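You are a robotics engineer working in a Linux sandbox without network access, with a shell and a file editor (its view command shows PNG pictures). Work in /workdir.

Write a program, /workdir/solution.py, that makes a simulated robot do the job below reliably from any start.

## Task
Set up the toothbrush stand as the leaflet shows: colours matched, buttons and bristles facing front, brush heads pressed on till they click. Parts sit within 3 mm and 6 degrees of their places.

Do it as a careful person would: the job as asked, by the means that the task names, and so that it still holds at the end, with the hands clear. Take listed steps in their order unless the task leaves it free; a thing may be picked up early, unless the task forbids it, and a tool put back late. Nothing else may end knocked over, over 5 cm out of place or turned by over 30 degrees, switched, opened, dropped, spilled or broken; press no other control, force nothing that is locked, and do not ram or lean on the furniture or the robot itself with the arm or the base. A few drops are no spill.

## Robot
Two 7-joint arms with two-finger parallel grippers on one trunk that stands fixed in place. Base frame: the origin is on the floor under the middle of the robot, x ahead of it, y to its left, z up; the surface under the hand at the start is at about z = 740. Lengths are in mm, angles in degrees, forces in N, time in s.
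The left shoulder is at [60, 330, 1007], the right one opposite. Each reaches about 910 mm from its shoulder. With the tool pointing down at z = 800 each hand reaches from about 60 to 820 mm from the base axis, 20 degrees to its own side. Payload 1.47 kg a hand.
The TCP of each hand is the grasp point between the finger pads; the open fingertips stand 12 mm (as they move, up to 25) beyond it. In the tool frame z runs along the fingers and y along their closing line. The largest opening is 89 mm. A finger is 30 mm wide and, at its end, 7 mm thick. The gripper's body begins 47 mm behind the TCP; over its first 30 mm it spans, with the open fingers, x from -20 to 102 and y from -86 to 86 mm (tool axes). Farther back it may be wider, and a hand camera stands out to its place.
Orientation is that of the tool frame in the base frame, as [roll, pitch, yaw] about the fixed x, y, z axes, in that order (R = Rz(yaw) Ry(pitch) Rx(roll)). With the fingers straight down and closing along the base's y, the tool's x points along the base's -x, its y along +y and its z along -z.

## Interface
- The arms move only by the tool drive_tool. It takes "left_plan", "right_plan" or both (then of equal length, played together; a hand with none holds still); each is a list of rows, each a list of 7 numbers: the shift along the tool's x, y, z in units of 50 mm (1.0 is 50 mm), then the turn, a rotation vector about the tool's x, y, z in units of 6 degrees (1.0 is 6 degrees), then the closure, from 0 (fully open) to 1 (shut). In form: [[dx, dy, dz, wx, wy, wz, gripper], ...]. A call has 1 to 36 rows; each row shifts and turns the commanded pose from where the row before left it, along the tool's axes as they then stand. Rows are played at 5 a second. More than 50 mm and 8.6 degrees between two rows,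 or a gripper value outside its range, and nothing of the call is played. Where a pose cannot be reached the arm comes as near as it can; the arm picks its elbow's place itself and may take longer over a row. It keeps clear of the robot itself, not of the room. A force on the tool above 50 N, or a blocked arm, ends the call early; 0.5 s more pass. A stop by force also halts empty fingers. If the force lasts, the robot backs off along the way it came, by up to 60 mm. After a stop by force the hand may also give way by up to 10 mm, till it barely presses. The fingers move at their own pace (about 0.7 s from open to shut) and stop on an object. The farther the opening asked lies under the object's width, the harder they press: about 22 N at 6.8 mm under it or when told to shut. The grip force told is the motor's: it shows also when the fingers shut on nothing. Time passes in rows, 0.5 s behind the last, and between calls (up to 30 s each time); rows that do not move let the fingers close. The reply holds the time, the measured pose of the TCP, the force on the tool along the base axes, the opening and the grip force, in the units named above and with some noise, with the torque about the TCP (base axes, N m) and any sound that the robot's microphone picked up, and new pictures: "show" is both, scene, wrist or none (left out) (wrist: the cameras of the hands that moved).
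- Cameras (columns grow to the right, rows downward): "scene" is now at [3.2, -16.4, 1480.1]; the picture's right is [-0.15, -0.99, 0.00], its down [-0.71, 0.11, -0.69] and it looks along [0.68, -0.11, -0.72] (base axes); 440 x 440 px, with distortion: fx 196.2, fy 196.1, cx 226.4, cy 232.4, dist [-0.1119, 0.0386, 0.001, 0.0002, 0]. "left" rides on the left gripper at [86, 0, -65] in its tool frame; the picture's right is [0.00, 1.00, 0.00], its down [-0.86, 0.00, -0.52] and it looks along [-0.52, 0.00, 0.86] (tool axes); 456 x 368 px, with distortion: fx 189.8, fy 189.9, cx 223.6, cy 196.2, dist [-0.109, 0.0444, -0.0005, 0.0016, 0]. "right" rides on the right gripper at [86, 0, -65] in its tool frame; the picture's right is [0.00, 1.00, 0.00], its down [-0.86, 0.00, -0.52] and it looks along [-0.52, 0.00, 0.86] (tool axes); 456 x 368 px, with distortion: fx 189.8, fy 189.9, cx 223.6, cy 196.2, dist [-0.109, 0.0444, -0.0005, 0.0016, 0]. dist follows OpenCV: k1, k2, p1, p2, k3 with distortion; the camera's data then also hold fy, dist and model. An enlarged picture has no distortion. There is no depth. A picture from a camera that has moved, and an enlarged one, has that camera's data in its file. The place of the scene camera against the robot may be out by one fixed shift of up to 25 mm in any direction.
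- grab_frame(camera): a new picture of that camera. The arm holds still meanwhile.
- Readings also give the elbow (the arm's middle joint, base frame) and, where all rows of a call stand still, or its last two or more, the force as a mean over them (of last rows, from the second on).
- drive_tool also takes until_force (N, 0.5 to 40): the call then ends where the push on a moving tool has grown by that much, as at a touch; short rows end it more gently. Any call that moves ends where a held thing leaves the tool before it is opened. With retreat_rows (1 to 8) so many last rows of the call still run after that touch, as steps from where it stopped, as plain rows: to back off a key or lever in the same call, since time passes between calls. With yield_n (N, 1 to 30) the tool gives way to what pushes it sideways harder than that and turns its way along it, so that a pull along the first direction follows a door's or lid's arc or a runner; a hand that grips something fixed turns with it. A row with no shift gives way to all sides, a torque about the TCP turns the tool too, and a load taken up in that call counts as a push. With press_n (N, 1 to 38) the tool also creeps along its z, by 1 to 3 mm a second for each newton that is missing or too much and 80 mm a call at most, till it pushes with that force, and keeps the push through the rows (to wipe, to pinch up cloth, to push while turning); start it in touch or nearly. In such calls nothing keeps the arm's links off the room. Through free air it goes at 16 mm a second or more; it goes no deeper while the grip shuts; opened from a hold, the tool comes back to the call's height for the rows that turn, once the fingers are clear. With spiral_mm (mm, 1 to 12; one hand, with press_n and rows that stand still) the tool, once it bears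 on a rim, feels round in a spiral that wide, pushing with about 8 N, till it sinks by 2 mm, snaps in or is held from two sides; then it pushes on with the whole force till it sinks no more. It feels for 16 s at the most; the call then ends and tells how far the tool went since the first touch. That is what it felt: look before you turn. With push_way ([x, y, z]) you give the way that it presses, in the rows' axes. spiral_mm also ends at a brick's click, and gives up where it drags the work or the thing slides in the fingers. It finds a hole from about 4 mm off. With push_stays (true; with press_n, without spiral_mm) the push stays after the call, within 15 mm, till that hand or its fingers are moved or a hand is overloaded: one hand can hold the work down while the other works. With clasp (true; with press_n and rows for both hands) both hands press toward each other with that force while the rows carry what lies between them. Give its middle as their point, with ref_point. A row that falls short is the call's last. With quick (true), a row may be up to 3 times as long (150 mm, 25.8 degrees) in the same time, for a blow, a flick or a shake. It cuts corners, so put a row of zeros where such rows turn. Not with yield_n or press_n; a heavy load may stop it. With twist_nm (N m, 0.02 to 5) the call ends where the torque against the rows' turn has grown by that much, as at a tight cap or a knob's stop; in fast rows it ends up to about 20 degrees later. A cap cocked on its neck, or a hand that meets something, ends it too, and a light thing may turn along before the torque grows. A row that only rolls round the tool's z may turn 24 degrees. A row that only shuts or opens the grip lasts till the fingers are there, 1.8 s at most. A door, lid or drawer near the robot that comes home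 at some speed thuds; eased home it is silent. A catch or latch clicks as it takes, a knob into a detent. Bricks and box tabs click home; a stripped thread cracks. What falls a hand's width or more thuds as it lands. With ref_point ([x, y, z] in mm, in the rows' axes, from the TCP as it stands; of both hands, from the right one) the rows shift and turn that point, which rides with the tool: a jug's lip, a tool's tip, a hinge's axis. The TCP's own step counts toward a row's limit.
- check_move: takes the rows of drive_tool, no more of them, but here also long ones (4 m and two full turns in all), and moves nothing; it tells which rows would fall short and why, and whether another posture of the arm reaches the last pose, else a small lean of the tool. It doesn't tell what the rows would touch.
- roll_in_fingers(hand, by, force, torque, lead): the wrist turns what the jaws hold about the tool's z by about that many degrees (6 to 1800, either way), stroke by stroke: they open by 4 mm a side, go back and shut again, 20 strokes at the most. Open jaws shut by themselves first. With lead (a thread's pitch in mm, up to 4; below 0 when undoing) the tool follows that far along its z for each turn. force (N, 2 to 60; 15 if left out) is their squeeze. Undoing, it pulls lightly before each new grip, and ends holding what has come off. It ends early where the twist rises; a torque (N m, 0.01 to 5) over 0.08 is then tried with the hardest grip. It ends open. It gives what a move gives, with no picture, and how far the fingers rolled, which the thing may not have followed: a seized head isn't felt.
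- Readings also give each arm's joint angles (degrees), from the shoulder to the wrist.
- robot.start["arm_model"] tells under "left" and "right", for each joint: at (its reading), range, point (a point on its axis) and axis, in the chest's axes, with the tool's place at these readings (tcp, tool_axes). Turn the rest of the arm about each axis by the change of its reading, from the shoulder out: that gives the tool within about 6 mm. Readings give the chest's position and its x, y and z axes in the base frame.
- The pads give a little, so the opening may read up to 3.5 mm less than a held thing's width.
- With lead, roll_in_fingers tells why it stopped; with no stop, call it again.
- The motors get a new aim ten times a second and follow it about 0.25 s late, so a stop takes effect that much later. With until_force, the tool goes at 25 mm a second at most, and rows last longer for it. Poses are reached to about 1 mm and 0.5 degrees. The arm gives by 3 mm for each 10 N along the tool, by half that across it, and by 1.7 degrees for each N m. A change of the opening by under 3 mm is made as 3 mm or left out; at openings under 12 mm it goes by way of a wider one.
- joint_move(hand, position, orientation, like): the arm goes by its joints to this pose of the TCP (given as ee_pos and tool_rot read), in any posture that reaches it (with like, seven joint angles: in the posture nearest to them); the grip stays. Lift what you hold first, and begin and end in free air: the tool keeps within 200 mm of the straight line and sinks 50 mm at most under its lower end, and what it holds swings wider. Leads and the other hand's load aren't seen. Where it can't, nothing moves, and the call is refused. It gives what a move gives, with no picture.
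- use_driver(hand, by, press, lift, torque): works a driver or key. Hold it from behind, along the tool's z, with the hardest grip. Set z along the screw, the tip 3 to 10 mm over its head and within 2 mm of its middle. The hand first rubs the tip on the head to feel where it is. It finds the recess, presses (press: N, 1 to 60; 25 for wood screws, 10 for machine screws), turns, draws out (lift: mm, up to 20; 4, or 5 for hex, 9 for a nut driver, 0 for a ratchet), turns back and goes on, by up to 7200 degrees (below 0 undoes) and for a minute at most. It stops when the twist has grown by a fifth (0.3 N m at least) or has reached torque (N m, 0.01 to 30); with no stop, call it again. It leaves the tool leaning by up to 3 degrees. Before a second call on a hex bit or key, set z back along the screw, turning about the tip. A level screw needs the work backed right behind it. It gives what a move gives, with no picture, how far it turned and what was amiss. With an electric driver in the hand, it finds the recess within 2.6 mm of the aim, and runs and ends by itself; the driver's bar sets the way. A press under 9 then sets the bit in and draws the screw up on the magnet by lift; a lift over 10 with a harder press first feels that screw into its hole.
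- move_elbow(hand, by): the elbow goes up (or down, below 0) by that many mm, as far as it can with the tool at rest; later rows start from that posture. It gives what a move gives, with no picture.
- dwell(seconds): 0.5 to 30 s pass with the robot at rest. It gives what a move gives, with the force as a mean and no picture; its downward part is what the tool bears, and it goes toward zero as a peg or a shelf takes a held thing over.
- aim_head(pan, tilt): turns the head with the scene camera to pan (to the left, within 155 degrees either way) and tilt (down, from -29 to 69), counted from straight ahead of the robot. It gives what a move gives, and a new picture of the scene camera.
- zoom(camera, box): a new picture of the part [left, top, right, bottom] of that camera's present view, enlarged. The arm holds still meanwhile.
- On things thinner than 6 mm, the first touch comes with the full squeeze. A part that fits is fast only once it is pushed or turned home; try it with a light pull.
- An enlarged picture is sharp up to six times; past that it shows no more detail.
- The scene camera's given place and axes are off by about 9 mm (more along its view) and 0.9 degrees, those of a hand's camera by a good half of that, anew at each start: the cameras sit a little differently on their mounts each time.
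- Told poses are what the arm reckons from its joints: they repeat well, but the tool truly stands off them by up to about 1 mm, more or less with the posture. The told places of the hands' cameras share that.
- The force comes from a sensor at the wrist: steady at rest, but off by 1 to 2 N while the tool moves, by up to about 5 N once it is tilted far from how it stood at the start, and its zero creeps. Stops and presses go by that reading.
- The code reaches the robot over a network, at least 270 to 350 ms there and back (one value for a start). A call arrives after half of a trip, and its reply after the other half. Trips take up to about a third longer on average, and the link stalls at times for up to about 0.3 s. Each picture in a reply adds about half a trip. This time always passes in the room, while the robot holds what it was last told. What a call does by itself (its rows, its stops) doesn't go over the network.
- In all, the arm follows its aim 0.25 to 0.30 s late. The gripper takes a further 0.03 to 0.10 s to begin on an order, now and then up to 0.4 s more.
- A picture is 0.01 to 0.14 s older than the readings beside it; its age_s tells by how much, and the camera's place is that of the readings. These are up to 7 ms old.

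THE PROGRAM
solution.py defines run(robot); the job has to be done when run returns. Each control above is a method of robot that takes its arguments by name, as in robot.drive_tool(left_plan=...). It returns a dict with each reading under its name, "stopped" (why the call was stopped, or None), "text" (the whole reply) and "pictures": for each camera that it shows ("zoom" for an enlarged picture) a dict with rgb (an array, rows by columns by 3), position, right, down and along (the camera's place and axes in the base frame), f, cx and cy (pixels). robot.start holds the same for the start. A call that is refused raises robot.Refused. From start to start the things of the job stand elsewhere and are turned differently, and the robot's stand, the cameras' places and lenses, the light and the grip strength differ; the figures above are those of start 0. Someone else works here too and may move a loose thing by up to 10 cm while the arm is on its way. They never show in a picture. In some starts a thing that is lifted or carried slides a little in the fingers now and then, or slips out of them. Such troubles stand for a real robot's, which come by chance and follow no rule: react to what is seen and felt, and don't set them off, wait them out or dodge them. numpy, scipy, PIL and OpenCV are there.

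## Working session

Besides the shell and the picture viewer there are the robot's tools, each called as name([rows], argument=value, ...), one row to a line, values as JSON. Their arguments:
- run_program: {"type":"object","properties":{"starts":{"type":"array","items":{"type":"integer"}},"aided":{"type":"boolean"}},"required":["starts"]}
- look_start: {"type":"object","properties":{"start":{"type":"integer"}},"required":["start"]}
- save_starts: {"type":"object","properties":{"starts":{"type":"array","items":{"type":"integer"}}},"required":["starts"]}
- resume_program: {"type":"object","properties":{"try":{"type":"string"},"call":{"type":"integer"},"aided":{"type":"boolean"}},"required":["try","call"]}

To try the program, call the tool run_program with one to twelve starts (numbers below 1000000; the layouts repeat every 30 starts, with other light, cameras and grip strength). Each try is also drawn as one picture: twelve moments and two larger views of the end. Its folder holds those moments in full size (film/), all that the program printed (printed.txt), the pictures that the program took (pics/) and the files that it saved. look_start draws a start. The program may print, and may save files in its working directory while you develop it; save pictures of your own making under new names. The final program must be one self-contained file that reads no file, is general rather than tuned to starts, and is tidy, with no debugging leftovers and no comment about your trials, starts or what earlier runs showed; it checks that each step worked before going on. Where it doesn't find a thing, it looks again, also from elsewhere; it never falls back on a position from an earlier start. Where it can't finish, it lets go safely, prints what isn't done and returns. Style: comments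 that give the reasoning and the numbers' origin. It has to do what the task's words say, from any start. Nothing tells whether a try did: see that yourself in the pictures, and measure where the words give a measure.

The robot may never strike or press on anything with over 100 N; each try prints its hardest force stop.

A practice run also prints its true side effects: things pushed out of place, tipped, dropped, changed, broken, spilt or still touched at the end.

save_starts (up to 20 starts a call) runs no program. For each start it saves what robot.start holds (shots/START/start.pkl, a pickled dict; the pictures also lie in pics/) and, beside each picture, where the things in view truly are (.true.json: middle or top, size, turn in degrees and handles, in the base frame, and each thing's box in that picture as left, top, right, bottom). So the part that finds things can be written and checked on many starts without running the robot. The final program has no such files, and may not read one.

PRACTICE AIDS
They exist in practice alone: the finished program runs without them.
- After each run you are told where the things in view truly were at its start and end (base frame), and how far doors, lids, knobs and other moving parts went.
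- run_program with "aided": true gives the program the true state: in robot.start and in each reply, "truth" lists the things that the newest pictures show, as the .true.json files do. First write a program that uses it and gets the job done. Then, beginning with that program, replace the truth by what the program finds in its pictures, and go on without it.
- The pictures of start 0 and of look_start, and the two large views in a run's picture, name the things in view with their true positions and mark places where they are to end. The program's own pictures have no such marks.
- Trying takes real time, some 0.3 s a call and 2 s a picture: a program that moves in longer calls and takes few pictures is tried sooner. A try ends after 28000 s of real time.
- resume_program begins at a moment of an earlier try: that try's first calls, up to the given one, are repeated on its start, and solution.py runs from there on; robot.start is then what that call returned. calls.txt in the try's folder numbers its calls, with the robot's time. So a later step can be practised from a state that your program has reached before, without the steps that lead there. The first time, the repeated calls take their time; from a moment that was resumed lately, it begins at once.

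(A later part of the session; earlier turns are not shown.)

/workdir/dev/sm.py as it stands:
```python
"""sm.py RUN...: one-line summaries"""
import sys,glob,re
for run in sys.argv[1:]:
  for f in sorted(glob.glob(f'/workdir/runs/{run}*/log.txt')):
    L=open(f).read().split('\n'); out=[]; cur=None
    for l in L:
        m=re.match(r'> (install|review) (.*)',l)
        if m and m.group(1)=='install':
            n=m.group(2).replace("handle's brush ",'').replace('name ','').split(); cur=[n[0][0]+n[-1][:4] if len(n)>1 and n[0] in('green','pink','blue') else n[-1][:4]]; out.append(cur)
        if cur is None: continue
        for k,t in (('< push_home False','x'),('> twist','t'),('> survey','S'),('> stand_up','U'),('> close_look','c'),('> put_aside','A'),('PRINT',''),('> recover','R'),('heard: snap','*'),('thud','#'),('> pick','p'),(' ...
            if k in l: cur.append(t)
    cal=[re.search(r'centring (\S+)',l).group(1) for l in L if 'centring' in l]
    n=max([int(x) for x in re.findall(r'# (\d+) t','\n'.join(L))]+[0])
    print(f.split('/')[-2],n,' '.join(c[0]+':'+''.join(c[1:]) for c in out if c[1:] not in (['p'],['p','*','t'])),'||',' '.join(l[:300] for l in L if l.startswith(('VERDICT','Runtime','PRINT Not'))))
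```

```bash
cd /workdir; ls; wc -l src/*.py dev/*.py; cd dev; export OMP_NUM_THREADS=1; python3 sm.py 020
```

```text
build.py
dev
edit.py
montage.py
pics
resume.py
runs
shots
solution.py
src
start0
tmp
    95 src/a_geom.py
   120 src/b_shapes.py
   195 src/c_arm.py
   259 src/d_vision.py
   281 src/e_parts.py
   197 src/f_scene.py
   208 src/g_find.py
   426 src/h_job.py
    14 src/i_run.py
    13 dev/_resume.py
    19 dev/a.py
    48 dev/base0.py
    32 dev/cal0.py
    58 dev/cal1.py
    63 dev/cal2.py
    33 dev/col.py
    24 dev/drop.py
    11 dev/ih.py
    14 dev/lg.py
    61 dev/lib.py
    20 dev/meas.py
    12 dev/ms.py
    33 dev/plansim.py
   127 dev/rec.py
     9 dev/s1.py
    18 dev/s2.py
    22 dev/s3.py
    34 dev/shape.py
     2 dev/show.py
    15 dev/sm.py
    19 dev/t1.py
    15 dev/t10.py
    17 dev/t11.py
    12 dev/t12.py
    17 dev/t13.py
    15 dev/t14.py
    19 dev/t15.py
    22 dev/t16.py
    20 dev/t17.py
    29 dev/t18.py
    29 dev/t19.py
    21 dev/t2.py
    14 dev/t3.py
     7 dev/t4.py
    17 dev/t5.py
    17 dev/t6.py
    15 dev/t7.py
    15 dev/t8.py
     9 dev/t9.py
    21 dev/tail_posture.py
    17 dev/tail_steps.py
    14 dev/tail_survey.py
     7 dev/truth.py
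    31 dev/vis0.py
  2882 total
020_start0 670 beak:pD phand:pDRScUpcp bhand:pD#R#SSSSSSSSSSSSSSSS pring:pDRScSRcp bhand:SSSSSSSSSSSSSSS || RuntimeError: too many surveys VERDICT blue handle [  0. -72.   0.] yaw 1 tilt 0; pink name ring [1. 0. 0.] yaw 0 tilt 180; blue name ring [  1. -72.   1.] yaw 0 tilt 180; green handle's brush head [  29.  287. -154.] yaw 1 tilt 0; pink handle's brush head [  29.  215. -154.] yaw 1 tilt 0; blue handle's brush head [  29.  143. -1
020_start1 680 tube:pDRScUpcp beak:pDRScp pring:pDRScRScpxxx bring:pDRScp ghood:px phood:px bhood:pxR || VERDICT pink name ring [-0.  0.  0.] yaw 0 tilt 180
020_start10 650 tube:pDRScp beak:pDRScp gring:Spx pring:pDRScpx ghood:pxxxx phood:pDRScpx bhood:pR || VERDICT OK
020_start12 1067 pan:RScpDRScpx tube:pDRScUpcpRScUpRSSSSSSSSScUpcp time:pDRScURURURURURURUR bhand:pDRASScptRScpxxxxxxxxxRApRScUpcp pring:pxx ghood:px phood:pxxxx time:cURURURURURURURUR time:URURURURURURURURR || PRINT Not done: sand timer VERDICT sand timer [-23.  10. -13.] yaw 0 tilt 90
020_start14 595 bhand:ppt pring:pxx bring:pxxxxxxxxxRAp phood:px bhood:pxR || VERDICT OK
020_start2 609 pan:pxx ghand:pDRScp bhand:pDRScp ghead:pDRScp*t bhead:pDRScp*t ghood:px bhood:pR || VERDICT OK
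020_start3 558 pring:pxxxxxxxxxRAp phood:px bhood:pR || VERDICT OK
020_start5 760 phand:pDRScURURURURURURUR phand:URURURURURURURUR phand:URURURURURURURUR bhead:pDRScUpcp*t ghood:RScpx phand:URURURURURURURUR bhood:pDRScpx phand:URURURURURURURUR phand:URURURURURURURUR phand:URURURURURURURUR phand:URURURURURURURUR phand:URURURURURURURUR phand:URURURURURURURUR phand:URURURURURURURUR phand:URURURURURURURURR || PRINT Not done: pink handle, pink name ring, pink handle's brush head, pink hood VERDICT pink handle [  0. -72.  -0.] yaw -0 tilt 0; pink name ring [  0. -72.  -1.] yaw 0 tilt 0; pink handle's brush head [  0. -72.  -0.] yaw -0 tilt 0; pink hood [  0. -72.  -1.] yaw 2 tilt 3
```

```bash
cd /workdir; cat src/h_job.py
```

```text
# ---------------------------------------------------------------- the job: grips

GAP = 12.0               # how far short of its first touch a carried part stops


class Planner(Finder):
    def floor(self, part, pose):
        """The height of the surface that the fingers must not touch beside the part."""
        bottom = self.lowest(part.pieces, pose)
        return bottom if abs(bottom - STAND_TOP) < 4 else min(bottom, TRAY)

    def grasp(self, part, contact, attitude, width, bite):
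        """The tool's pose in the part's frame, raised where the fingers would touch down."""
        tool = shift(*carry(part.pose, contact)) @ attitude @ shift(z=bite - finger_reach(width))
        lift = self.floor(part, part.pose) + 0.7 - self.lowest(finger_pieces(width), tool)
        return inverse(part.pose) @ shift(z=max(lift, 0)) @ tool

    def crowding(self, tool, opening, cloud):
        """A cost for the hand's lack of room at a pose and on the way up from it."""
        hand = hand_pieces(round(opening))
        over_table = abs(tool[1, 3] - self.stand[1, 3]) < 60          # no tray lies before the stand
        if self.lowest(hand[2:], tool) < (TABLE + 8 if over_table else RIMS - 3):
            return np.inf
        room = min(self.room(hand, shift(z=up) @ tool, cloud) for up in (0, 15, 30, 50, 75, 100, 130))
        return 4 * ramp(room, 8, 0.5) if room > 0.5 else np.inf

    def plan(self, part, moves, opening):
        """Of the (cost, grasp, goals) moves, each goal a (cost, pose) pair, the easiest that
        an arm can make with room for its hand at both ends: (arm, grasp, goal), or None."""
        cloud = self.cloud(part, part.host)
        options = []
        for arm in self.arms:
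            for index, (cost, grasp, goals) in enumerate(moves):
                pick = part.pose @ grasp
                above = placed_at(pick, (*pick[:2, 3], max(CRUISE, pick[2, 3])))
                cost += arm.strain(pick) / 2 + arm.strain(above) + 0.7 * (arm.sign != part.side)
                cost += 3 * sum(max(apart(pick, failed)) < 20 for failed in part.failed)
                if cost < np.inf and self.room(HAND, grasp, part.cloud) > 3:
                    for extra, goal in goals:
                        place = goal @ grasp
                        extra += abs(arm.roll(place) - arm.roll(pick)) / 200 + arm.strain(shift(z=35) @ place)
                        heapq.heappush(options, (cost + extra, len(options), False, arm, index, goal))
        at_pick, count, refusals = {}, len(options), 0
        while options and options[0][0] < np.inf and refusals < 12:
            cost, _, roomy, arm, index, goal = heapq.heappop(options)
            grasp = moves[index][1]
            pick, place = part.pose @ grasp, goal @ grasp
            if not roomy:        # the dear check is made only when the option's turn has come
                if index not in at_pick:
                    at_pick[index] = self.crowding(pick, opening, cloud)
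                if at_pick[index] < np.inf:
                    count += 1
                    cost += at_pick[index] + self.crowding(place, opening, cloud)
                    heapq.heappush(options, (cost, count, True, arm, index, goal))
                continue
            self.make_way(arm)
            if abs(arm.joints[2]) > 75 or refusals == 4:
                self.straighten(arm)
            way = [shift(z=up) @ pose for pose, up in ((pick, 100), (pick, 0), (pick, 60), (place, 50), (place, 0))]
            if arm.can_follow(*way):
                return arm, grasp, goal
            refusals += 1
        return None

    def plan_home(self, part):
        period = 15 if not part.period else part.alike
        goals = [(0.0, self.seat(part) @ turn(z=yaw)) for yaw in range(0, 360, period)]
        attitude = placed_at(part.pose, (0, 0, 0))
        moves = [(cost + abs(tilt) / 10, self.grasp(part, part.contact, attitude @ facing(yaw, tilt), part.width, part.bite), goals)
                 for yaw, cost in part.grips.items() for tilt in range(-24, 25, 8)]
        return self.plan(part, moves, part.width + part.leeway + 2)

    def free_spots(self, part):
        """(cost, point) pairs on the bare table before the stand, clear of the pan's tab."""
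        cloud = self.cloud(part)
        spots = carry(self.stand, [(x, y, TABLE - STAND_TOP) for x in (-105, -135) for y in (0, -50, 50)])
        return [(2 * ramp(gap, 70, 30) + k / 20, spot) for k, spot in enumerate(spots)
                for gap in [norm(cloud[:, :2] - spot[:2]).min()] if gap > 30]

    def spot_goals(self, part, attitude, step=30):
        return [(cost, shift(*spot) @ part.grounded(turn(z=yaw) @ attitude))
                for cost, spot in self.free_spots(part) for yaw in range(0, 360, step)]

    def plan_stand_up(self, part):
        """A quarter turn about the closing line, with the hand tilted one way before and the
        other way after it. Where that is out of reach, the part is first laid elsewhere.
        Also returns the width across the grip."""
        axis = part.pose[:3, 2]
        attitude = placed_at(part.pose, (0, 0, 0))
        lying = lean_of(part.pose) < 135
        headings = [np.degrees(np.arctan2(axis[1], axis[0]))] if lying else yaw_of(part.pose) + np.arange(0, 360, 90)
        for quarter in (True, False):
            moves, widths = [], []
            for heading in headings:
                closing = turn(z=heading)[:3, 1]
                angle = 0 if not quarter else lean_of(part.pose) if lying else 90
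                goals = self.spot_goals(part, turn(*-angle * closing) @ attitude)
                band = part.cloud[np.abs(part.cloud[:, 2] - part.waist) < 12]
                widths.append(np.ptp(carry(attitude, band) @ closing))
                for tilt in range(-16, 17, 8):
                    for flip in (0, 180):
                        tool = facing(heading, tilt + (45 - angle) * quarter) @ turn(z=flip)
                        grasp = self.grasp(part, (0, 0, part.waist), tool, widths[-1], 9.0)
                        # After the turn the fingers must not reach below the part either.
                        sunk = TABLE + 0.7 - self.lowest(finger_pieces(widths[-1]), goals[0][1] @ grasp)
                        grasp = inverse(goals[0][1]) @ shift(z=max(sunk, 0)) @ goals[0][1] @ grasp
                        moves.append((abs(tilt - 3) / 20, grasp, goals))
            choice = self.plan(part, moves, max(widths) + 14)
            if choice:
                return *choice, max(widths)
        raise Setback("it lies where no grip has room")


# ---------------------------------------------------------------- the job: steps

class Job(Planner):
    def approach(self, arm, part, grasp, opening, wary):
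        """Looks at the part from just above the grip. True if it lies as planned for."""
        planned = part.pose
        tool = planned @ grasp
        top = carry(planned, part.points)[:, 2].max()
        above = shift(z=top + 18 - self.lowest(finger_pieces(opening), tool)) @ tool
        arm.closure = 1 - opening / FULL_OPENING
        if wary:
            self.travel(arm, placed_at(above, (*above[:2, 3], max(above[2, 3], self.route(arm, above)[-2][2, 3]))))
            if not self.all_in_place(arm, planned[:3, 3]):
                self.survey_near(planned[:3, 3])
                if not part.sure or apart(planned, part.pose, part.middle)[0] > 10:
                    raise Setback("it has been moved")
                return False
        self.travel(arm, above)
        views = [arm.look(carry(planned, part.points), 14)]
        if not self.confirm(part, views, reach=5.0):
            part.upset = True
            part.failed.append(tool)
            raise Setback("it is no longer where it was")
        self.face(part, views)
        self.ground(part, views[0])
        distance, angle = apart(planned, part.pose, grasp[:3, 3])
        return distance < 6 and angle < 12

    def pick(self, arm, part, grasp, width):
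        tool = part.pose @ grasp
        self.follow(arm, [placed_at(tool, (*tool[:2, 3], arm.aim[2, 3] - 5))])
        stopped = arm.move(tool, step=4, until_force=4)
        blocked = stopped and arm.tool[2, 3] - tool[2, 3] > max(2.5, part.bite / 2)
        if not blocked:
            arm.grip(0)
        if blocked or abs(arm.opening - width) > 3.5 + width / 20:
            part.sure, part.upset = part.latched, not part.latched
            part.failed.append(tool)
            raise Setback("the fingers met something" if blocked else "the fingers closed on something else")
        held = inverse(arm.tool) @ part.pose
        arm.load, arm.held = part, shift(y=-carry(held, part.contact)[1]) @ held   # the fingers centre it
        part.pose, part.sure = None, False

    def in_hand(self, arm, view, jolted=False):
        """Measures the held part again. One view hardly tells a slide from a swing; a
        hanging part slides, and swings only if it has met something."""
        part = arm.load
        about = placed_at(turn(z=yaw_of(view.tool)), carry(view.tool, (0, 0, finger_reach(arm.opening) - 8)))
        swing = 3.0 if jolted or isinstance(part, Pan) else 0.3
        spreads = (1.0 if swing > 1 else 0.3, 0.2, 3, 0.3, swing, 2 if isinstance(part, Handle) else 0.2)
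        best, held = 0.0, arm.held
        for slide, angle in ((0, 0), (5, 0), (10, 0), (16, 0), (2, 8), (2, -8), (10, 8), (10, -8)):
            start = about @ shift(z=-slide) @ turn(y=angle) @ inverse(about) @ view.tool @ arm.held
            wider = np.maximum(spreads, (0, 0, 0, 0, abs(angle) / 2, 0))
            pose, found = fit(part.pieces, start, [view], wider, 3, self.others(), about)
            # A large change needs better evidence than a small one.
            if found > (max(best + 0.15, 0.55) if slide else 0.35):
                best, held = found, inverse(view.tool) @ pose
            if best > 0.75:
                break
        arm.held = held

    def aim_at_seat(self, arm, part, goal, jolted):
        """Measures the held part and its place in one picture, so that the errors of arm and
        camera drop out. Returns the tool's pose that puts the part in its place."""
        pose = arm.tool @ arm.held
        lower = part.points[part.points[:, 2] < part.contact[2] + 10]
        mouth = shift(*-part.travel * self.way(part)) @ goal
        points = np.vstack([carry(pose, lower), carry(pose, [part.contact]), mouth[:3, 3]]
                           + ([goal[:3, 3] - 12 * UP] if part.host else []))
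        view = arm.look(points, 12 if part.host else 22)
        self.in_hand(arm, view, jolted)
        others = self.others(part.host) + [(part.pieces, view.tool @ arm.held)]
        if part.host:
            host = part.host
            about = placed_at(host.pose, goal[:3, 3])
            pose, found = fit(host.pieces, host.pose, [view], (1.5, 1.5, 0.2, 0.2, 0.2, 0.5), 2.5, others, about)
            if found > 0.3:
                host.pose = pose
            seat = self.seat(part)
        else:
            about = shift(*mouth[:3, 3])
            stand, found = fit(self.top, self.stand, [view], (0.7, 0.7, 0.1, 0.01, 0.01, 0.1), 1.5, others, about)
            seat = self.seat(part, stand if found > 0.3 else self.stand)
        spin = yaw_of(view.tool @ arm.held) - yaw_of(seat)
        spin -= wrap(spin, part.alike) if part.period else 0
        return seat @ turn(z=spin) @ inverse(arm.held)

    def insert(self, arm, part, goal):
        for attempt, offset in enumerate(part.tries):
            if attempt in (0, 1, 5):
                seated = self.aim_at_seat(arm, part, goal, jolted=attempt > 0)
            tool = shift(*offset) @ seated
            # Corrections under 0.7 mm are ignored by an arm at rest, so they are made on the way.
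            for gap in (8, 5, 2):
                self.follow(arm, [shift(*-(part.travel + gap) * self.way(part)) @ tool], step=5, trust=0.5)
            if self.push_home(arm, part, tool):
                return
        self.stand_sure = False
        raise Setback("it does not go in")

    def push_home(self, arm, part, seated):
        """Feeds the held part in until the tool is at `seated` and returns True, or backs out."""
        way = self.way(part)

        def remaining():
            return (seated[:3, 3] - arm.tool[:3, 3]) @ way

        def feed():
            before = np.inf
            while 1.2 < remaining() < before - 1.5:          # a brush with the wall may stop it too
                before = remaining()
                self.check_hold(arm, arm.move(shift(*part.excess * way) @ seated, step=1.0, until_force=part.push))

        outside = remaining() > part.travel
        feed()
        for _ in range(2):
            # Held askew, the pan binds in its slot. Let go, it settles on the slot's floor.
            if isinstance(part, Pan) and 1.5 < remaining() < part.travel - 35:
                arm.grip(arm.opening + 8)
                arm.grip(0)
                seated = shift(*remaining() * way) @ arm.aim
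                feed()
        if isinstance(part, Head):
            # The shaft binds 12.5 mm short of home. A head that sinks freely has missed it.
            if (7 if outside else -np.inf) < remaining() < 15:
                self.click(arm, part, seated)
                return True
        elif remaining() < part.slack:
            return True
        self.follow(arm, [shift(*-(part.travel + GAP - remaining()) * way) @ arm.aim], step=8)
        return False

    def click(self, arm, head, seated):
        """Presses harder each time until the catch is heard; a needlessly hard press makes the
        stand chatter. Arm and fingers give 0.65 mm for each newton."""
        arm.heard = ""
        for force in (14, 19, 25):
            goal = shift(z=-5 - 0.8 * force) @ seated
            step = norm(goal[:3, 3] - arm.aim[:3, 3]) / 35                # in a single call
            self.check_hold(arm, arm.move(goal, step=step, until_force=force))
            head.latched = head.latched or "snap" in arm.heard or "click" in arm.heard
            if head.latched:
                break
        self.twist(arm, head)

    def twist(self, arm, part):
        """Turns the held part in its seat to face front. A handle turns with its head."""
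        pose = arm.tool @ arm.held
        spin = turn(z=-self.heading_error(part, pose))
        if isinstance(part, Head):
            part.host.pose = part.host.pose @ spin
        self.follow(arm, [pose @ spin @ inverse(pose) @ arm.aim])

    def check_hold(self, arm, stopped):
        if stopped and DROPPED in stopped:
            raise Setback(stopped)

    def release(self, arm, leeway):
        """Lets go, rises and looks whether the part has stayed as it was held."""
        part = arm.load
        part.pose, part.sure = arm.tool @ arm.held, True
        arm.load = None
        arm.grip(arm.opening + leeway)
        top = carry(part.pose, part.points)[:, 2].max()
        rise = top + 18 - self.lowest(finger_pieces(arm.opening), arm.tool)
        self.follow(arm, [shift(z=rise) @ arm.aim], step=15)
        view = self.look_at_stand(arm) if isinstance(part, Pan) else arm.look(carry(part.pose, part.points), 14)
        if not self.confirm(part, [view]):
            part.upset = True
            raise Setback("it did not stay")

    def set_down(self, arm, goal):
        """Carries the held part to a resting pose on the table and lowers it till it bears."""
        part = arm.load
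        self.travel(arm, shift(z=22) @ goal @ inverse(arm.held))
        self.in_hand(arm, arm.look(carry(arm.tool @ arm.held, part.points), 12))
        tool = goal @ inverse(arm.held)
        self.follow(arm, [shift(z=10) @ tool], step=10)
        self.check_hold(arm, arm.move(shift(z=-4) @ tool, step=1.0, until_force=2.5))
        arm.held = inverse(arm.tool) @ placed_at(goal, (arm.tool @ arm.held)[:3, 3])
        self.release(arm, 16)

    def stand_up(self, part):
        for attempt in range(4):
            arm, grasp, goal, width = self.plan_stand_up(part)
            if self.approach(arm, part, grasp, width + 12, wary=False):
                break
        self.pick(arm, part, grasp, width)
        self.set_down(arm, goal)

    def fetch(self, part):
        """Grips the part so that it can go home. Returns the arm and the pose it is to take."""
        for attempt in range(4):
            choice = self.plan_home(part)
            if choice is None:
                raise Setback("no grip suits both its place and its seat")
            arm, grasp, goal = choice
            if self.approach(arm, part, grasp, part.width + part.leeway, wary=attempt == 0):
                break
        self.pick(arm, part, grasp, part.width)
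        return arm, goal

    def bring_home(self, part):
        seated = self.is_seated(part)
        arm, goal = self.fetch(part)
        way, left = self.way(part), self.short_of_seat(part, arm.tool @ arm.held)
        if seated:
            self.twist(arm, part)
            part.askew += 0.5                    # lest an error of measuring keep it going
        elif left < part.travel - 2:
            if not self.push_home(arm, part, shift(*left * way) @ arm.tool):
                self.insert(arm, part, goal)
        else:
            self.travel(arm, shift(*-(part.travel + GAP) * way) @ goal @ inverse(arm.held))
            self.insert(arm, part, goal)
        self.release(arm, part.leeway)

    def put_aside(self, arm):
        pose = arm.tool @ arm.held
        attitude = turn(z=yaw_of(pose)) if lean_of(pose) < UPRIGHT else placed_at(pose, (0, 0, 0))
        goals = [(cost + arm.strain(goal @ inverse(arm.held)) + apart(goal, pose)[1] / 100, goal)
                 for cost, goal in self.spot_goals(arm.load, attitude)]
        self.set_down(arm, min(goals, key=lambda option: option[0])[1])

    def recover(self):
        """Empties and raises the hands after a setback."""
        for arm in self.arms:
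            part = arm.load
            if part and arm.opening > 3:
                self.attempt(part.name, self.put_aside, arm)
            if arm.load:
                part.pose, part.upset, arm.load = arm.tool @ arm.held, True, None
            if arm.closure == 1:
                arm.grip(arm.opening + 16)
            arm.move(shift(z=max(CRUISE - arm.tool[2, 3], 10)) @ arm.aim, step=15)

    def attempt(self, name, action, *arguments):
        """Runs an action and tells whether it went through. Fits to pictures that show too
        little end in a ValueError."""
        try:
            action(*arguments)
        except (Setback, self.robot.Refused, ValueError) as setback:
            print(f"{name}: {setback}")
            return False
        return True

    def advance(self, part):
        """Takes the next step that brings the part toward its place."""
        if not self.stand_sure:
            self.look_at_stand(self.busy_arm())
        elif not part.sure:
            self.find(part)
        elif part.upset or not (part.faced or lean_of(part.pose) > UPRIGHT):
            self.close_look(part)
        elif lean_of(part.pose) > UPRIGHT:
            self.stand_up(part)
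        elif not self.at_home(part):
            if part.hood and part.hood.done:
                part.hood.done = False
                self.put_aside(self.fetch(part.hood)[0])
            self.bring_home(part)
            if isinstance(part, Handle):         # its button may have been on the far side
                self.check(part)
        else:
            part.done = True

    def install(self, part):
        setbacks = 0
        for _ in range(30):
            if part.done or setbacks > 7:
                break
            if not self.attempt(part.name, self.advance, part):
                setbacks += 1
                self.recover()

    def review(self, part):
        """Checks a finished part and strikes it off if it is out of place. A part that bears
        another is hidden and cannot have left its seat. But a handle may have turned; with its
        head on, it is turned back by the head."""
        covered = any(other.base is part and self.is_seated(other) for other in self.parts)
        if not part.done or (covered and not isinstance(part, Handle)):
            return
        before = part.pose
        if not self.attempt(part.name, self.check, part) or (covered and not self.is_seated(part)):
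            part.pose, part.sure = before, True
        elif part.head and part.head.done:
            part.head.pose = part.head.pose @ turn(z=yaw_of(part.pose) - yaw_of(before))
            part.head.done = self.at_home(part.head)
        else:
            part.done = self.at_home(part)

    def work(self):
        for part in self.parts:
            if not part.done and isinstance(part, (Head, Hood)):
                self.review(part.host.host or part.host)
            for needed in part.bases() + [part]:
                try:
                    self.install(needed)
                except Lost as lost:
                    print(f"{needed.name}: {lost}")
                if not needed.done:
                    break

    def prepare(self):
        for arm in self.arms:
            self.follow(arm, [placed_at(arm.tool, (*arm.tool[:2, 3], 1080)), placed_at(arm.tool, arm.park[:3, 3])])
            arm.straighten()
        self.stand = self.find_stand(self.arms[0])
        for arm in self.arms[::-1]:
            self.calibrate(arm, first=arm is self.arms[1])
            self.survey(-10, 290 * arm.sign)
```

```bash
cd /workdir; cat src/a_geom.py src/b_shapes.py src/c_arm.py
```

```text
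"""Sets up the toothbrush stand in the leaflet's order: drip pan; tube, timer and
beaker; handles; name rings; brush heads; hoods.

Each hand first calibrates its camera on the stand. Every part is then found by fitting
its outline to pictures, gripped, measured again in the fingers just over its place, set
in under a force limit and checked in a new picture. A part that is not where it was is
searched for, and one that has fallen over is stood up first.

Lengths are in mm, angles in degrees. Poses are 4x4 matrices. The stand's frame and each
part's frame have z up and x toward the back, so "facing front" is a yaw of zero.
"""
import functools
import heapq
import itertools

import cv2
import numpy as np
from scipy.ndimage import gaussian_filter1d
from scipy.spatial import ConvexHull
from scipy.spatial.transform import Rotation

UP = np.array([0.0, 0.0, 1.0])


class Setback(Exception):
    """A step did not work; the part is looked for afresh and tried again."""


class Lost(Exception):
    """A part cannot be found."""


# ---------------------------------------------------------------- poses

def shift(x=0.0, y=0.0, z=0.0):
    pose = np.eye(4)
    pose[:3, 3] = x, y, z
    return pose


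def turn(x=0.0, y=0.0, z=0.0):
    """The turn by a rotation vector in degrees."""
    pose = np.eye(4)
    pose[:3, :3] = Rotation.from_rotvec([x, y, z], degrees=True).as_matrix()
    return pose


def nudge(six):
    return shift(*six[:3]) @ turn(*six[3:])


def inverse(pose):
    return np.linalg.inv(pose)


def carry(pose, points):
    return np.asarray(points, float) @ pose[:3, :3].T + pose[:3, 3]


def rotation_of(pose):
    return Rotation.from_matrix(pose[:3, :3]).as_rotvec(degrees=True)


def placed_at(pose, point):
    out = pose.copy()
    out[:3, 3] = point
    return out


def yaw_of(pose):
    """The heading of the y axis, which stays level in upright parts and in grasps."""
    return np.degrees(np.arctan2(-pose[0, 1], pose[1, 1]))


def lean_of(pose):
    return np.degrees(np.arccos(np.clip(pose[2, 2], -1, 1)))


def wrap(angle, period=360.0):
    return (angle + period / 2) % period - period / 2


def norm(vector):
    return np.linalg.norm(vector, axis=-1)


def ramp(value, low, high):
    return np.clip((value - low) / (high - low), 0, 1)


def facing(yaw, tilt=0.0):
    """A tool orientation with a level closing line. At yaw 0 the camera is on the robot's
    side; a positive tilt lowers the camera and points the fingers away from it."""
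    return turn(z=yaw) @ turn(y=180 - tilt)


# ---------------------------------------------------------------- shapes

# Heights of the surfaces over the floor, and all sizes below, are measured in pictures.
TABLE, TRAY, PEDESTAL, STAND_TOP = 740.0, 744.0, 751.0, 781.0
HOLE_DEPTH = 18.0


class Piece:
    """A convex solid of one colour. Without a colour it has no outline worth seeking."""

    def __init__(self, colour, points):
        self.colour, self.points = colour, np.array(points, float)
        self.faces = np.unique(ConvexHull(self.points).equations.round(5), axis=0)
        self.middle = (self.points.min(0) + self.points.max(0)) / 2
        self.radius = norm(self.points - self.middle).max()

    def entry(self, eye, rays):
        """Where each ray from the eye enters, in lengths of that ray; inf for a miss."""
        out = np.full(len(rays), np.inf)
        ahead = self.middle - eye
        near = (rays @ ahead) ** 2 > (ahead @ ahead - self.radius ** 2) * (rays ** 2).sum(1)
        if not near.any():
            return out
        rate = rays[near] @ self.faces[:, :3].T + 1e-12
        reach = -(self.faces[:, :3] @ eye + self.faces[:, 3]) / rate
        enter = np.where(rate < 0, reach, 0).max(1)
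        leave = np.where(rate > 0, reach, np.inf).min(1)
        out[near] = np.where(enter < leave, enter, np.inf)
        return out

    def skin(self, pitch):
        """Points on the surface, about a pitch apart."""
        low, high = self.points.min(0), self.points.max(0)
        counts = np.ceil((high - low) / pitch).astype(int) + 1
        grid = np.stack(np.meshgrid(*map(np.linspace, low, high, counts)), -1).reshape(-1, 3)
        gaps = grid @ self.faces[:, :3].T + self.faces[:, 3]
        gap = gaps.max(1, keepdims=True)
        return (grid - gap * self.faces[gaps.argmax(1), :3])[np.abs(gap[:, 0]) < pitch / 2]


def oval(z, depth, width, x=0.0, y=0.0):
    angles = np.linspace(0, 2 * np.pi, 40, endpoint=False)
    return np.c_[x + depth * np.cos(angles), y + width * np.sin(angles), np.full(40, z)]


def lathe(colour, *profile, x=0.0, y=0.0):
    """A round piece through (height, radius) pairs."""
    return Piece(colour, np.vstack([oval(z, r, r, x, y) for z, r in profile]))


def box(colour, xs, ys, zs, bevel=0.0):
    corners = np.array(list(itertools.product(xs, ys, zs)), float)
    inward = bevel * np.sign(corners.mean(0) - corners)
    return Piece(colour, np.unique(np.vstack([corners + inward * axes for axes in 1 - np.eye(3)]), axis=0))


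HANDLE_HOLES = {"blue": 72.0, "pink": 0.0, "green": -72.0}       # y, on the line x = 0
TUBE_HOLE, TIMER_HOLE, BOSS = (64.0, 86.0), (64.0, 26.0), (64.0, -54.0)


def stand_top():
    """What is seen on the stand, as wafers laid on one another. The origin is the mouth of
    the pink hole."""
    pieces = [box("pale", (-30, 98), (-115, 115), (-0.1, 0))]
    for colour, y in HANDLE_HOLES.items():
        pieces += [lathe(colour, (0, 18.6), (0.02, 18.6), y=y),
                   lathe("pale", (0, 15.6), (0.04, 15.6), y=y)]
    for (x, y), r in ((TUBE_HOLE, 14.25), (TIMER_HOLE, 12.35)):
        pieces.append(lathe("any", (0, r), (0.02, r), x=x, y=y))
    return pieces + [lathe(None, (0, 23.5), (9, 23.5), x=BOSS[0], y=BOSS[1])]


PLAIN_SPOTS = [(30, -95, 0), (30, 95, 0), (32, 0, 0), (85, 55, 0), (-20, -36, 0)]       # white, on its top
STAND_BODY = box(None, (-30, 98), (-115, 115), (TABLE - STAND_TOP, -0.2))
LEAFLET = box(None, (155, 300), (-240, 240), (TABLE - STAND_TOP, 260))


def pan_shape():
    return [box("teal", (0, 62), (-95, 95), (0, 12.5), 0.6), box("teal", (-22, 1), (-9, 9), (0, 14), 1.2)]


def tube_shape():
    ovals = [oval(*section) for section in ((18, 14.2, 13.7), (32, 14, 15.2), (55, 12, 16.5), (80, 8.2, 18),
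                                            (102, 3.6, 19.4), (125, 1, 20.5))]
    body = [Piece("pale", np.vstack(part)) for part in (ovals[:4], ovals[3:5], ovals[4:])]
    return body + [lathe("red", (0, 13.6), (18, 13.6))]


def timer_shape():
    return [lathe("purple", (66, 11.9), (84.5, 11.9), (86, 10.4)),
            lathe("purple", (0, 10.4), (1.5, 11.9), (21, 11.9)), lathe(None, (21, 11), (66, 11))]


def beaker_shape():
    return [lathe("orange", (0, 28.8), (73, 24.5), (75, 22.9))]


def handle_shape(colour):
    panel = [(x, side * y, z) for side in (-1, 1) for x, y, zs in ((-11.9, 5.4, (49, 100)), (-13.9, 4.5, (50, 99)))
             for z in zs]
    return [lathe(colour, (0, 12), (2, 13), (104.5, 13), (130, 9.55)), Piece("white", panel),
            lathe("white", (130, 3.9), (135, 3.9)), lathe("any", (135, 2.1), (152, 2.1), (154, 1.5))]


def ring_shape(colour):
    """Its wall is often lost in shadow; its face and its hole show better."""
    return [lathe(colour, (0, 9.4), (4.5, 9.4), (5, 8.9)), lathe("any", (4.99, 8.9), (5.01, 8.9)),
            lathe("any", (-0.02, 4.5), (5.02, 4.5))]


def head_shape():
    tufts = [box(colour, (-11, -1.9), (-4.45, 4.45), zs) for colour, zs in
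             (("pale", (52, 58.3)), ("any", (58.3, 64.7)), ("pale", (64.7, 70.5)))]
    return [lathe("pale", (0, 7.4), (20, 6.3), (38, 2.9)), lathe("pale", (38, 2.9), (52, 2.9)),
            box("pale", (-1.9, 2.2), (-5.25, 5.25), (51.5, 71.8))] + tufts


def hood_shape(colour):
    return [box(colour, (-9.3, 9.3), (-8.05, 8.05), (0, 24.8))]

# ---------------------------------------------------------------- arms

FULL_OPENING = 88.7
FOLDED = 155.0                                       # the wrist comes little nearer to the shoulder
DROPPED = "the held thing left the tool"             # in the robot's own words
CAMERA_PLACE = (86.0, 0.0, -65.0)                    # in the tool frame, as specified


def finger_reach(opening):
    """How far the fingertips stand beyond the TCP: they swing on 55 mm links, from the
    specified 12 mm when open to 25 mm at an opening of 18 mm."""
    return np.sqrt(55.0 ** 2 - (opening / 2 - 9.0) ** 2) - 30.0


def finger_pieces(opening):
    """Both fingers: 30 mm wide, 7 mm thick at the tip and 14 mm from just behind it."""
    inner, tip = opening / 2, finger_reach(opening)
    section = [(inner, tip), (inner + 7, tip), (inner + 14, tip - 9), (inner + 14, -47), (inner, -47)]
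    return [Piece(None, [(x, side * y, z) for x in (-15, 15) for y, z in section]) for side in (-1, 1)]


# The rest of the hand, as the other hand's camera shows it: palm, camera, the box across
# from it, and wrist.
HAND = [Piece(None, [(i * x, j * y, z) for i in (-1, 1) for j in (-1, 1)
                     for x, y, z in ((20, 52, -47), (38, 55, -160))]),
        box(None, (70, 108), (-17, 17), (-105, -60)), box(None, (30, 85), (-8, 8), (-130, -85)),
        box(None, (-58, -30), (-16, 16), (-127, -75)), lathe(None, (-160, 42), (-220, 75), (-320, 85))]


@functools.lru_cache
def hand_pieces(opening):
    """The whole hand, with the links that swing out from the knuckles as it opens."""
    knuckle, elbow = finger_reach(opening) - 38, 54 + 0.37 * opening
    section = [(opening / 2 + 14, knuckle), (elbow, knuckle - 27), (elbow, -78), (opening / 2, -78)]
    links = [Piece(None, [(x, side * y, z) for x in (-15, 15) for y, z in section]) for side in (-1, 1)]
    return finger_pieces(opening) + links + HAND


class Arm:
    def __init__(self, robot, side):
        self.robot, self.side = robot, side
        self.sign = 1 if side == "left" else -1
        self.shoulder = np.array([60.0, 330.0 * self.sign, 1007.0])
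        self.park = shift(350, 450 * self.sign, 1080) @ facing(60 * self.sign)
        self.lens = robot.start["pictures"][side]
        self.mount = np.eye(4)        # the true camera in the frame of the told one
        self.bias = np.eye(4)         # corrects this arm's reckoning so that both arms agree
        self.centring = np.eye(4)     # from the told TCP to the fingers' middle, as the camera has it
        self.offset = np.zeros(3)     # from the told TCP to where the camera's told place puts it
        self.white = np.array([1.08, 1.0, 0.92])     # how the camera renders white; at first a usual cast
        self.closure = 0.0
        self.load = self.held = None  # the part in the fingers and its pose in the tool frame
        self.heard = ""
        self.read(robot.start)
        self.aim = self.tool.copy()   # our estimate of the commanded pose

    def read(self, reply):
        self.tool = shift(*reply[self.side + "_ee_pos"])
        angles = reply[self.side + "_tool_rot"]
        self.tool[:3, :3] = Rotation.from_euler("xyz", angles, degrees=True).as_matrix()
        self.tool = shift(*self.offset) @ self.bias @ self.tool @ self.centring
        self.opening = reply[self.side + "_gripper_width"]
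        self.force = np.array(reply[self.side + "_force"])
        self.joints = np.array(reply[self.side + "_joint angles"])

    def stretch(self, pose):
        """Shoulder-to-wrist distance that a tool pose needs at least. By the arm model the
        wrist lies 247 mm behind the TCP and 76 mm off its axis; 649 mm is a straight arm."""
        x, y, z = carry(inverse(pose), self.shoulder)
        return np.hypot(np.hypot(x, y) - 76, z + 247)

    def roll(self, pose):
        """The camera's angle about the tool's axis, counted from the shoulder's side. The
        last joint cannot take the camera under the forearm, which is at 0 and 360; a
        lowered elbow gives some room below 0."""
        x, y, _ = carry(inverse(pose), self.shoulder)
        return (self.sign * np.degrees(np.arctan2(y, x)) + 25) % 360 - 25

    def strain(self, pose):
        """Zero for a pose well within reach, rising toward the limits, and inf beyond."""
        stretch, roll = self.stretch(pose), self.roll(pose)
        if not FOLDED < stretch < 628 or not -5 < roll < 325:
            return np.inf
        return 5 * ramp(stretch, 580, 628) ** 2 + ramp(stretch, 240, FOLDED) + 2 * ramp(abs(roll - 160), 130, 165)

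    def path(self, start, goal, step):
        """Poses along a straight line, turning the way round that the last joint allows."""
        spin = wrap(yaw_of(goal) - yaw_of(start))
        rest = rotation_of(inverse(turn(z=spin) @ start) @ goal)

        def at(share, spin):
            point = start[:3, 3] + share * (goal[:3, 3] - start[:3, 3])
            return placed_at(turn(z=share * spin) @ start @ turn(*share * rest), point)

        if abs(spin) > 25:
            rolls = np.unwrap([self.roll(at(s, spin)) for s in np.linspace(0, 1, 13)], period=360)
            spin += 360 * self.sign * round((self.roll(goal) - rolls[-1]) / 360)
        length = norm(goal[:3, 3] - start[:3, 3])
        count = int(np.ceil(max(length / step, (abs(spin) + norm(rest)) / 8, 1)))
        return [at(k / count, spin) for k in range(1, count + 1)]

    def rows(self, poses, start):
        rows = []
        for pose in poses:
            change = self.centring @ inverse(start) @ pose @ inverse(self.centring)
            rows.append([*change[:3, 3] / 50, *rotation_of(change) / 6, self.closure])
            start = pose
        return [[float(value) for value in row] for row in rows]

    def drive(self, rows, **options):
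        reply = self.robot.drive_tool(**{self.side + "_plan": rows}, **options)
        self.read(reply)
        self.heard += "".join(line for line in reply["text"].split("\n") if "heard" in line)
        return DROPPED if self.load and self.opening < 1 else reply["stopped"]

    def poses(self, goals, step):
        poses = [self.aim]
        for goal in goals:
            poses += self.path(poses[-1], goal, step)
        return poses

    def can_follow(self, *goals):
        poses = self.poses(goals, 40.0)
        poses = poses[::-(len(poses) // 35 + 1)][::-1]
        reply = self.robot.check_move(**{self.side + "_plan": self.rows(poses, self.aim)})
        return "fall short" not in reply["text"]

    def move(self, *goals, step=40.0, trust=0.4, **options):
        """Goes through the goals at so many mm a row and returns why it was stopped, if it
        was. The arm settles up to 1 mm off its command, differently each time, so only the
        share `trust` of a miss is taken into our estimate of the command."""
        poses = self.poses(goals, step)
        for first in range(0, len(poses) - 1, 36):
            stopped = self.drive(self.rows(poses[first + 1:first + 37], poses[first]), **options)
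            if stopped:
                self.aim = self.tool.copy()
                return stopped
        miss = inverse(poses[-1]) @ self.tool
        if norm(miss[:3, 3]) > 8 or norm(rotation_of(miss)) > 5:
            self.aim = self.tool.copy()
            return "the arm fell short"
        self.aim = poses[-1] @ shift(*trust * miss[:3, 3]) @ turn(*min(trust, 0.3) * rotation_of(miss))
        return None

    def straighten(self):
        """At the parking place, takes the posture with the elbow up and the last joint on
        the side of its limit that roll() assumes. The arm's own choice drifts from it."""
        angles = Rotation.from_matrix(self.park[:3, :3]).as_euler("xyz", degrees=True)
        self.read(self.robot.joint_move(hand=self.side, position=self.park[:3, 3].tolist(),
                                        orientation=angles.tolist(), like=[5, -38, -22, 130, -12, 85, -130]))
        self.aim = self.tool.copy()

    def grip(self, opening):
        self.closure = float(np.clip(1 - opening / FULL_OPENING, 0, 1))
        self.drive([[0.0] * 6 + [self.closure]] * 2)

    def centre(self):
        """Calibration leaves the camera up to 1.5 mm off, more than a hood has room for, so the
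        tool frame is moved to where the camera sees the middle between the pads."""
        self.grip(16)
        half, tip = self.opening / 2, finger_reach(self.opening)
        view = self.look(carry(self.tool, [(15, 0, tip), (-15, 0, tip - 15)]), half + 3)
        view.fingers = []
        pads = [box("dark", (-14, 14), (side * half, side * 60), (-30, tip - 1)) for side in (-1, 1)]
        pose, found = fit(pads, self.tool, [view], (2, 2, 2, 0.01, 0.01, 0.01), 3, about=self.tool)
        step = shift(y=(inverse(self.tool) @ pose)[1, 3])
        self.centring, self.tool, self.aim = self.centring @ step, self.tool @ step, self.aim @ step

    def look(self, points=None, margin=0.0):
        """An enlarged picture of the points with a margin in mm, or of the whole field."""
        lens = self.lens
        size = np.array(lens["rgb"].shape[1::-1], float)
        low, high = np.zeros(2), size
        if points is not None:
            camera = self.tool @ shift(*CAMERA_PLACE) @ turn(y=-31.2) @ turn(z=90) @ self.mount
            seen = carry(inverse(camera), points)
            depth = np.maximum(seen[:, 2:], 30)
            flat = np.vstack([(seen[:, :2] - margin) / depth, (seen[:, :2] + margin) / depth])
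            flat = np.clip(flat, -1.4, 1.4)
            square = (flat ** 2).sum(1, keepdims=True)
            bent = flat * (1 + lens["dist"][0] * square + lens["dist"][1] * square ** 2)
            pixels = bent * lens["f"] + [lens["cx"], lens["cy"]]
            # Past six times, an enlargement shows no more detail.
            half = np.clip(np.ptp(pixels, axis=0) / 2, size / 12, size / 2)
            middle = np.clip((pixels.min(0) + pixels.max(0)) / 2, half, size - half)
            low, high = np.maximum(middle - half, 0), np.minimum(middle + half, size)
        picture = self.robot.zoom(camera=self.side, box=[float(v) for v in (*low, *high)])["pictures"]["zoom"]
        # The told TCP and the camera's told place disagree by up to 2 mm. All that is seen hangs
        # on the camera, so the TCP is moved to suit it. Part of a miss is the arm's settling.
        miss = carry(self.bias, picture["position"]) - carry(self.tool @ inverse(self.centring), CAMERA_PLACE)
        self.offset += miss / 2
        self.tool, self.aim = shift(*miss) @ self.tool, shift(*miss / 2) @ self.aim
        return View(picture, self)
```

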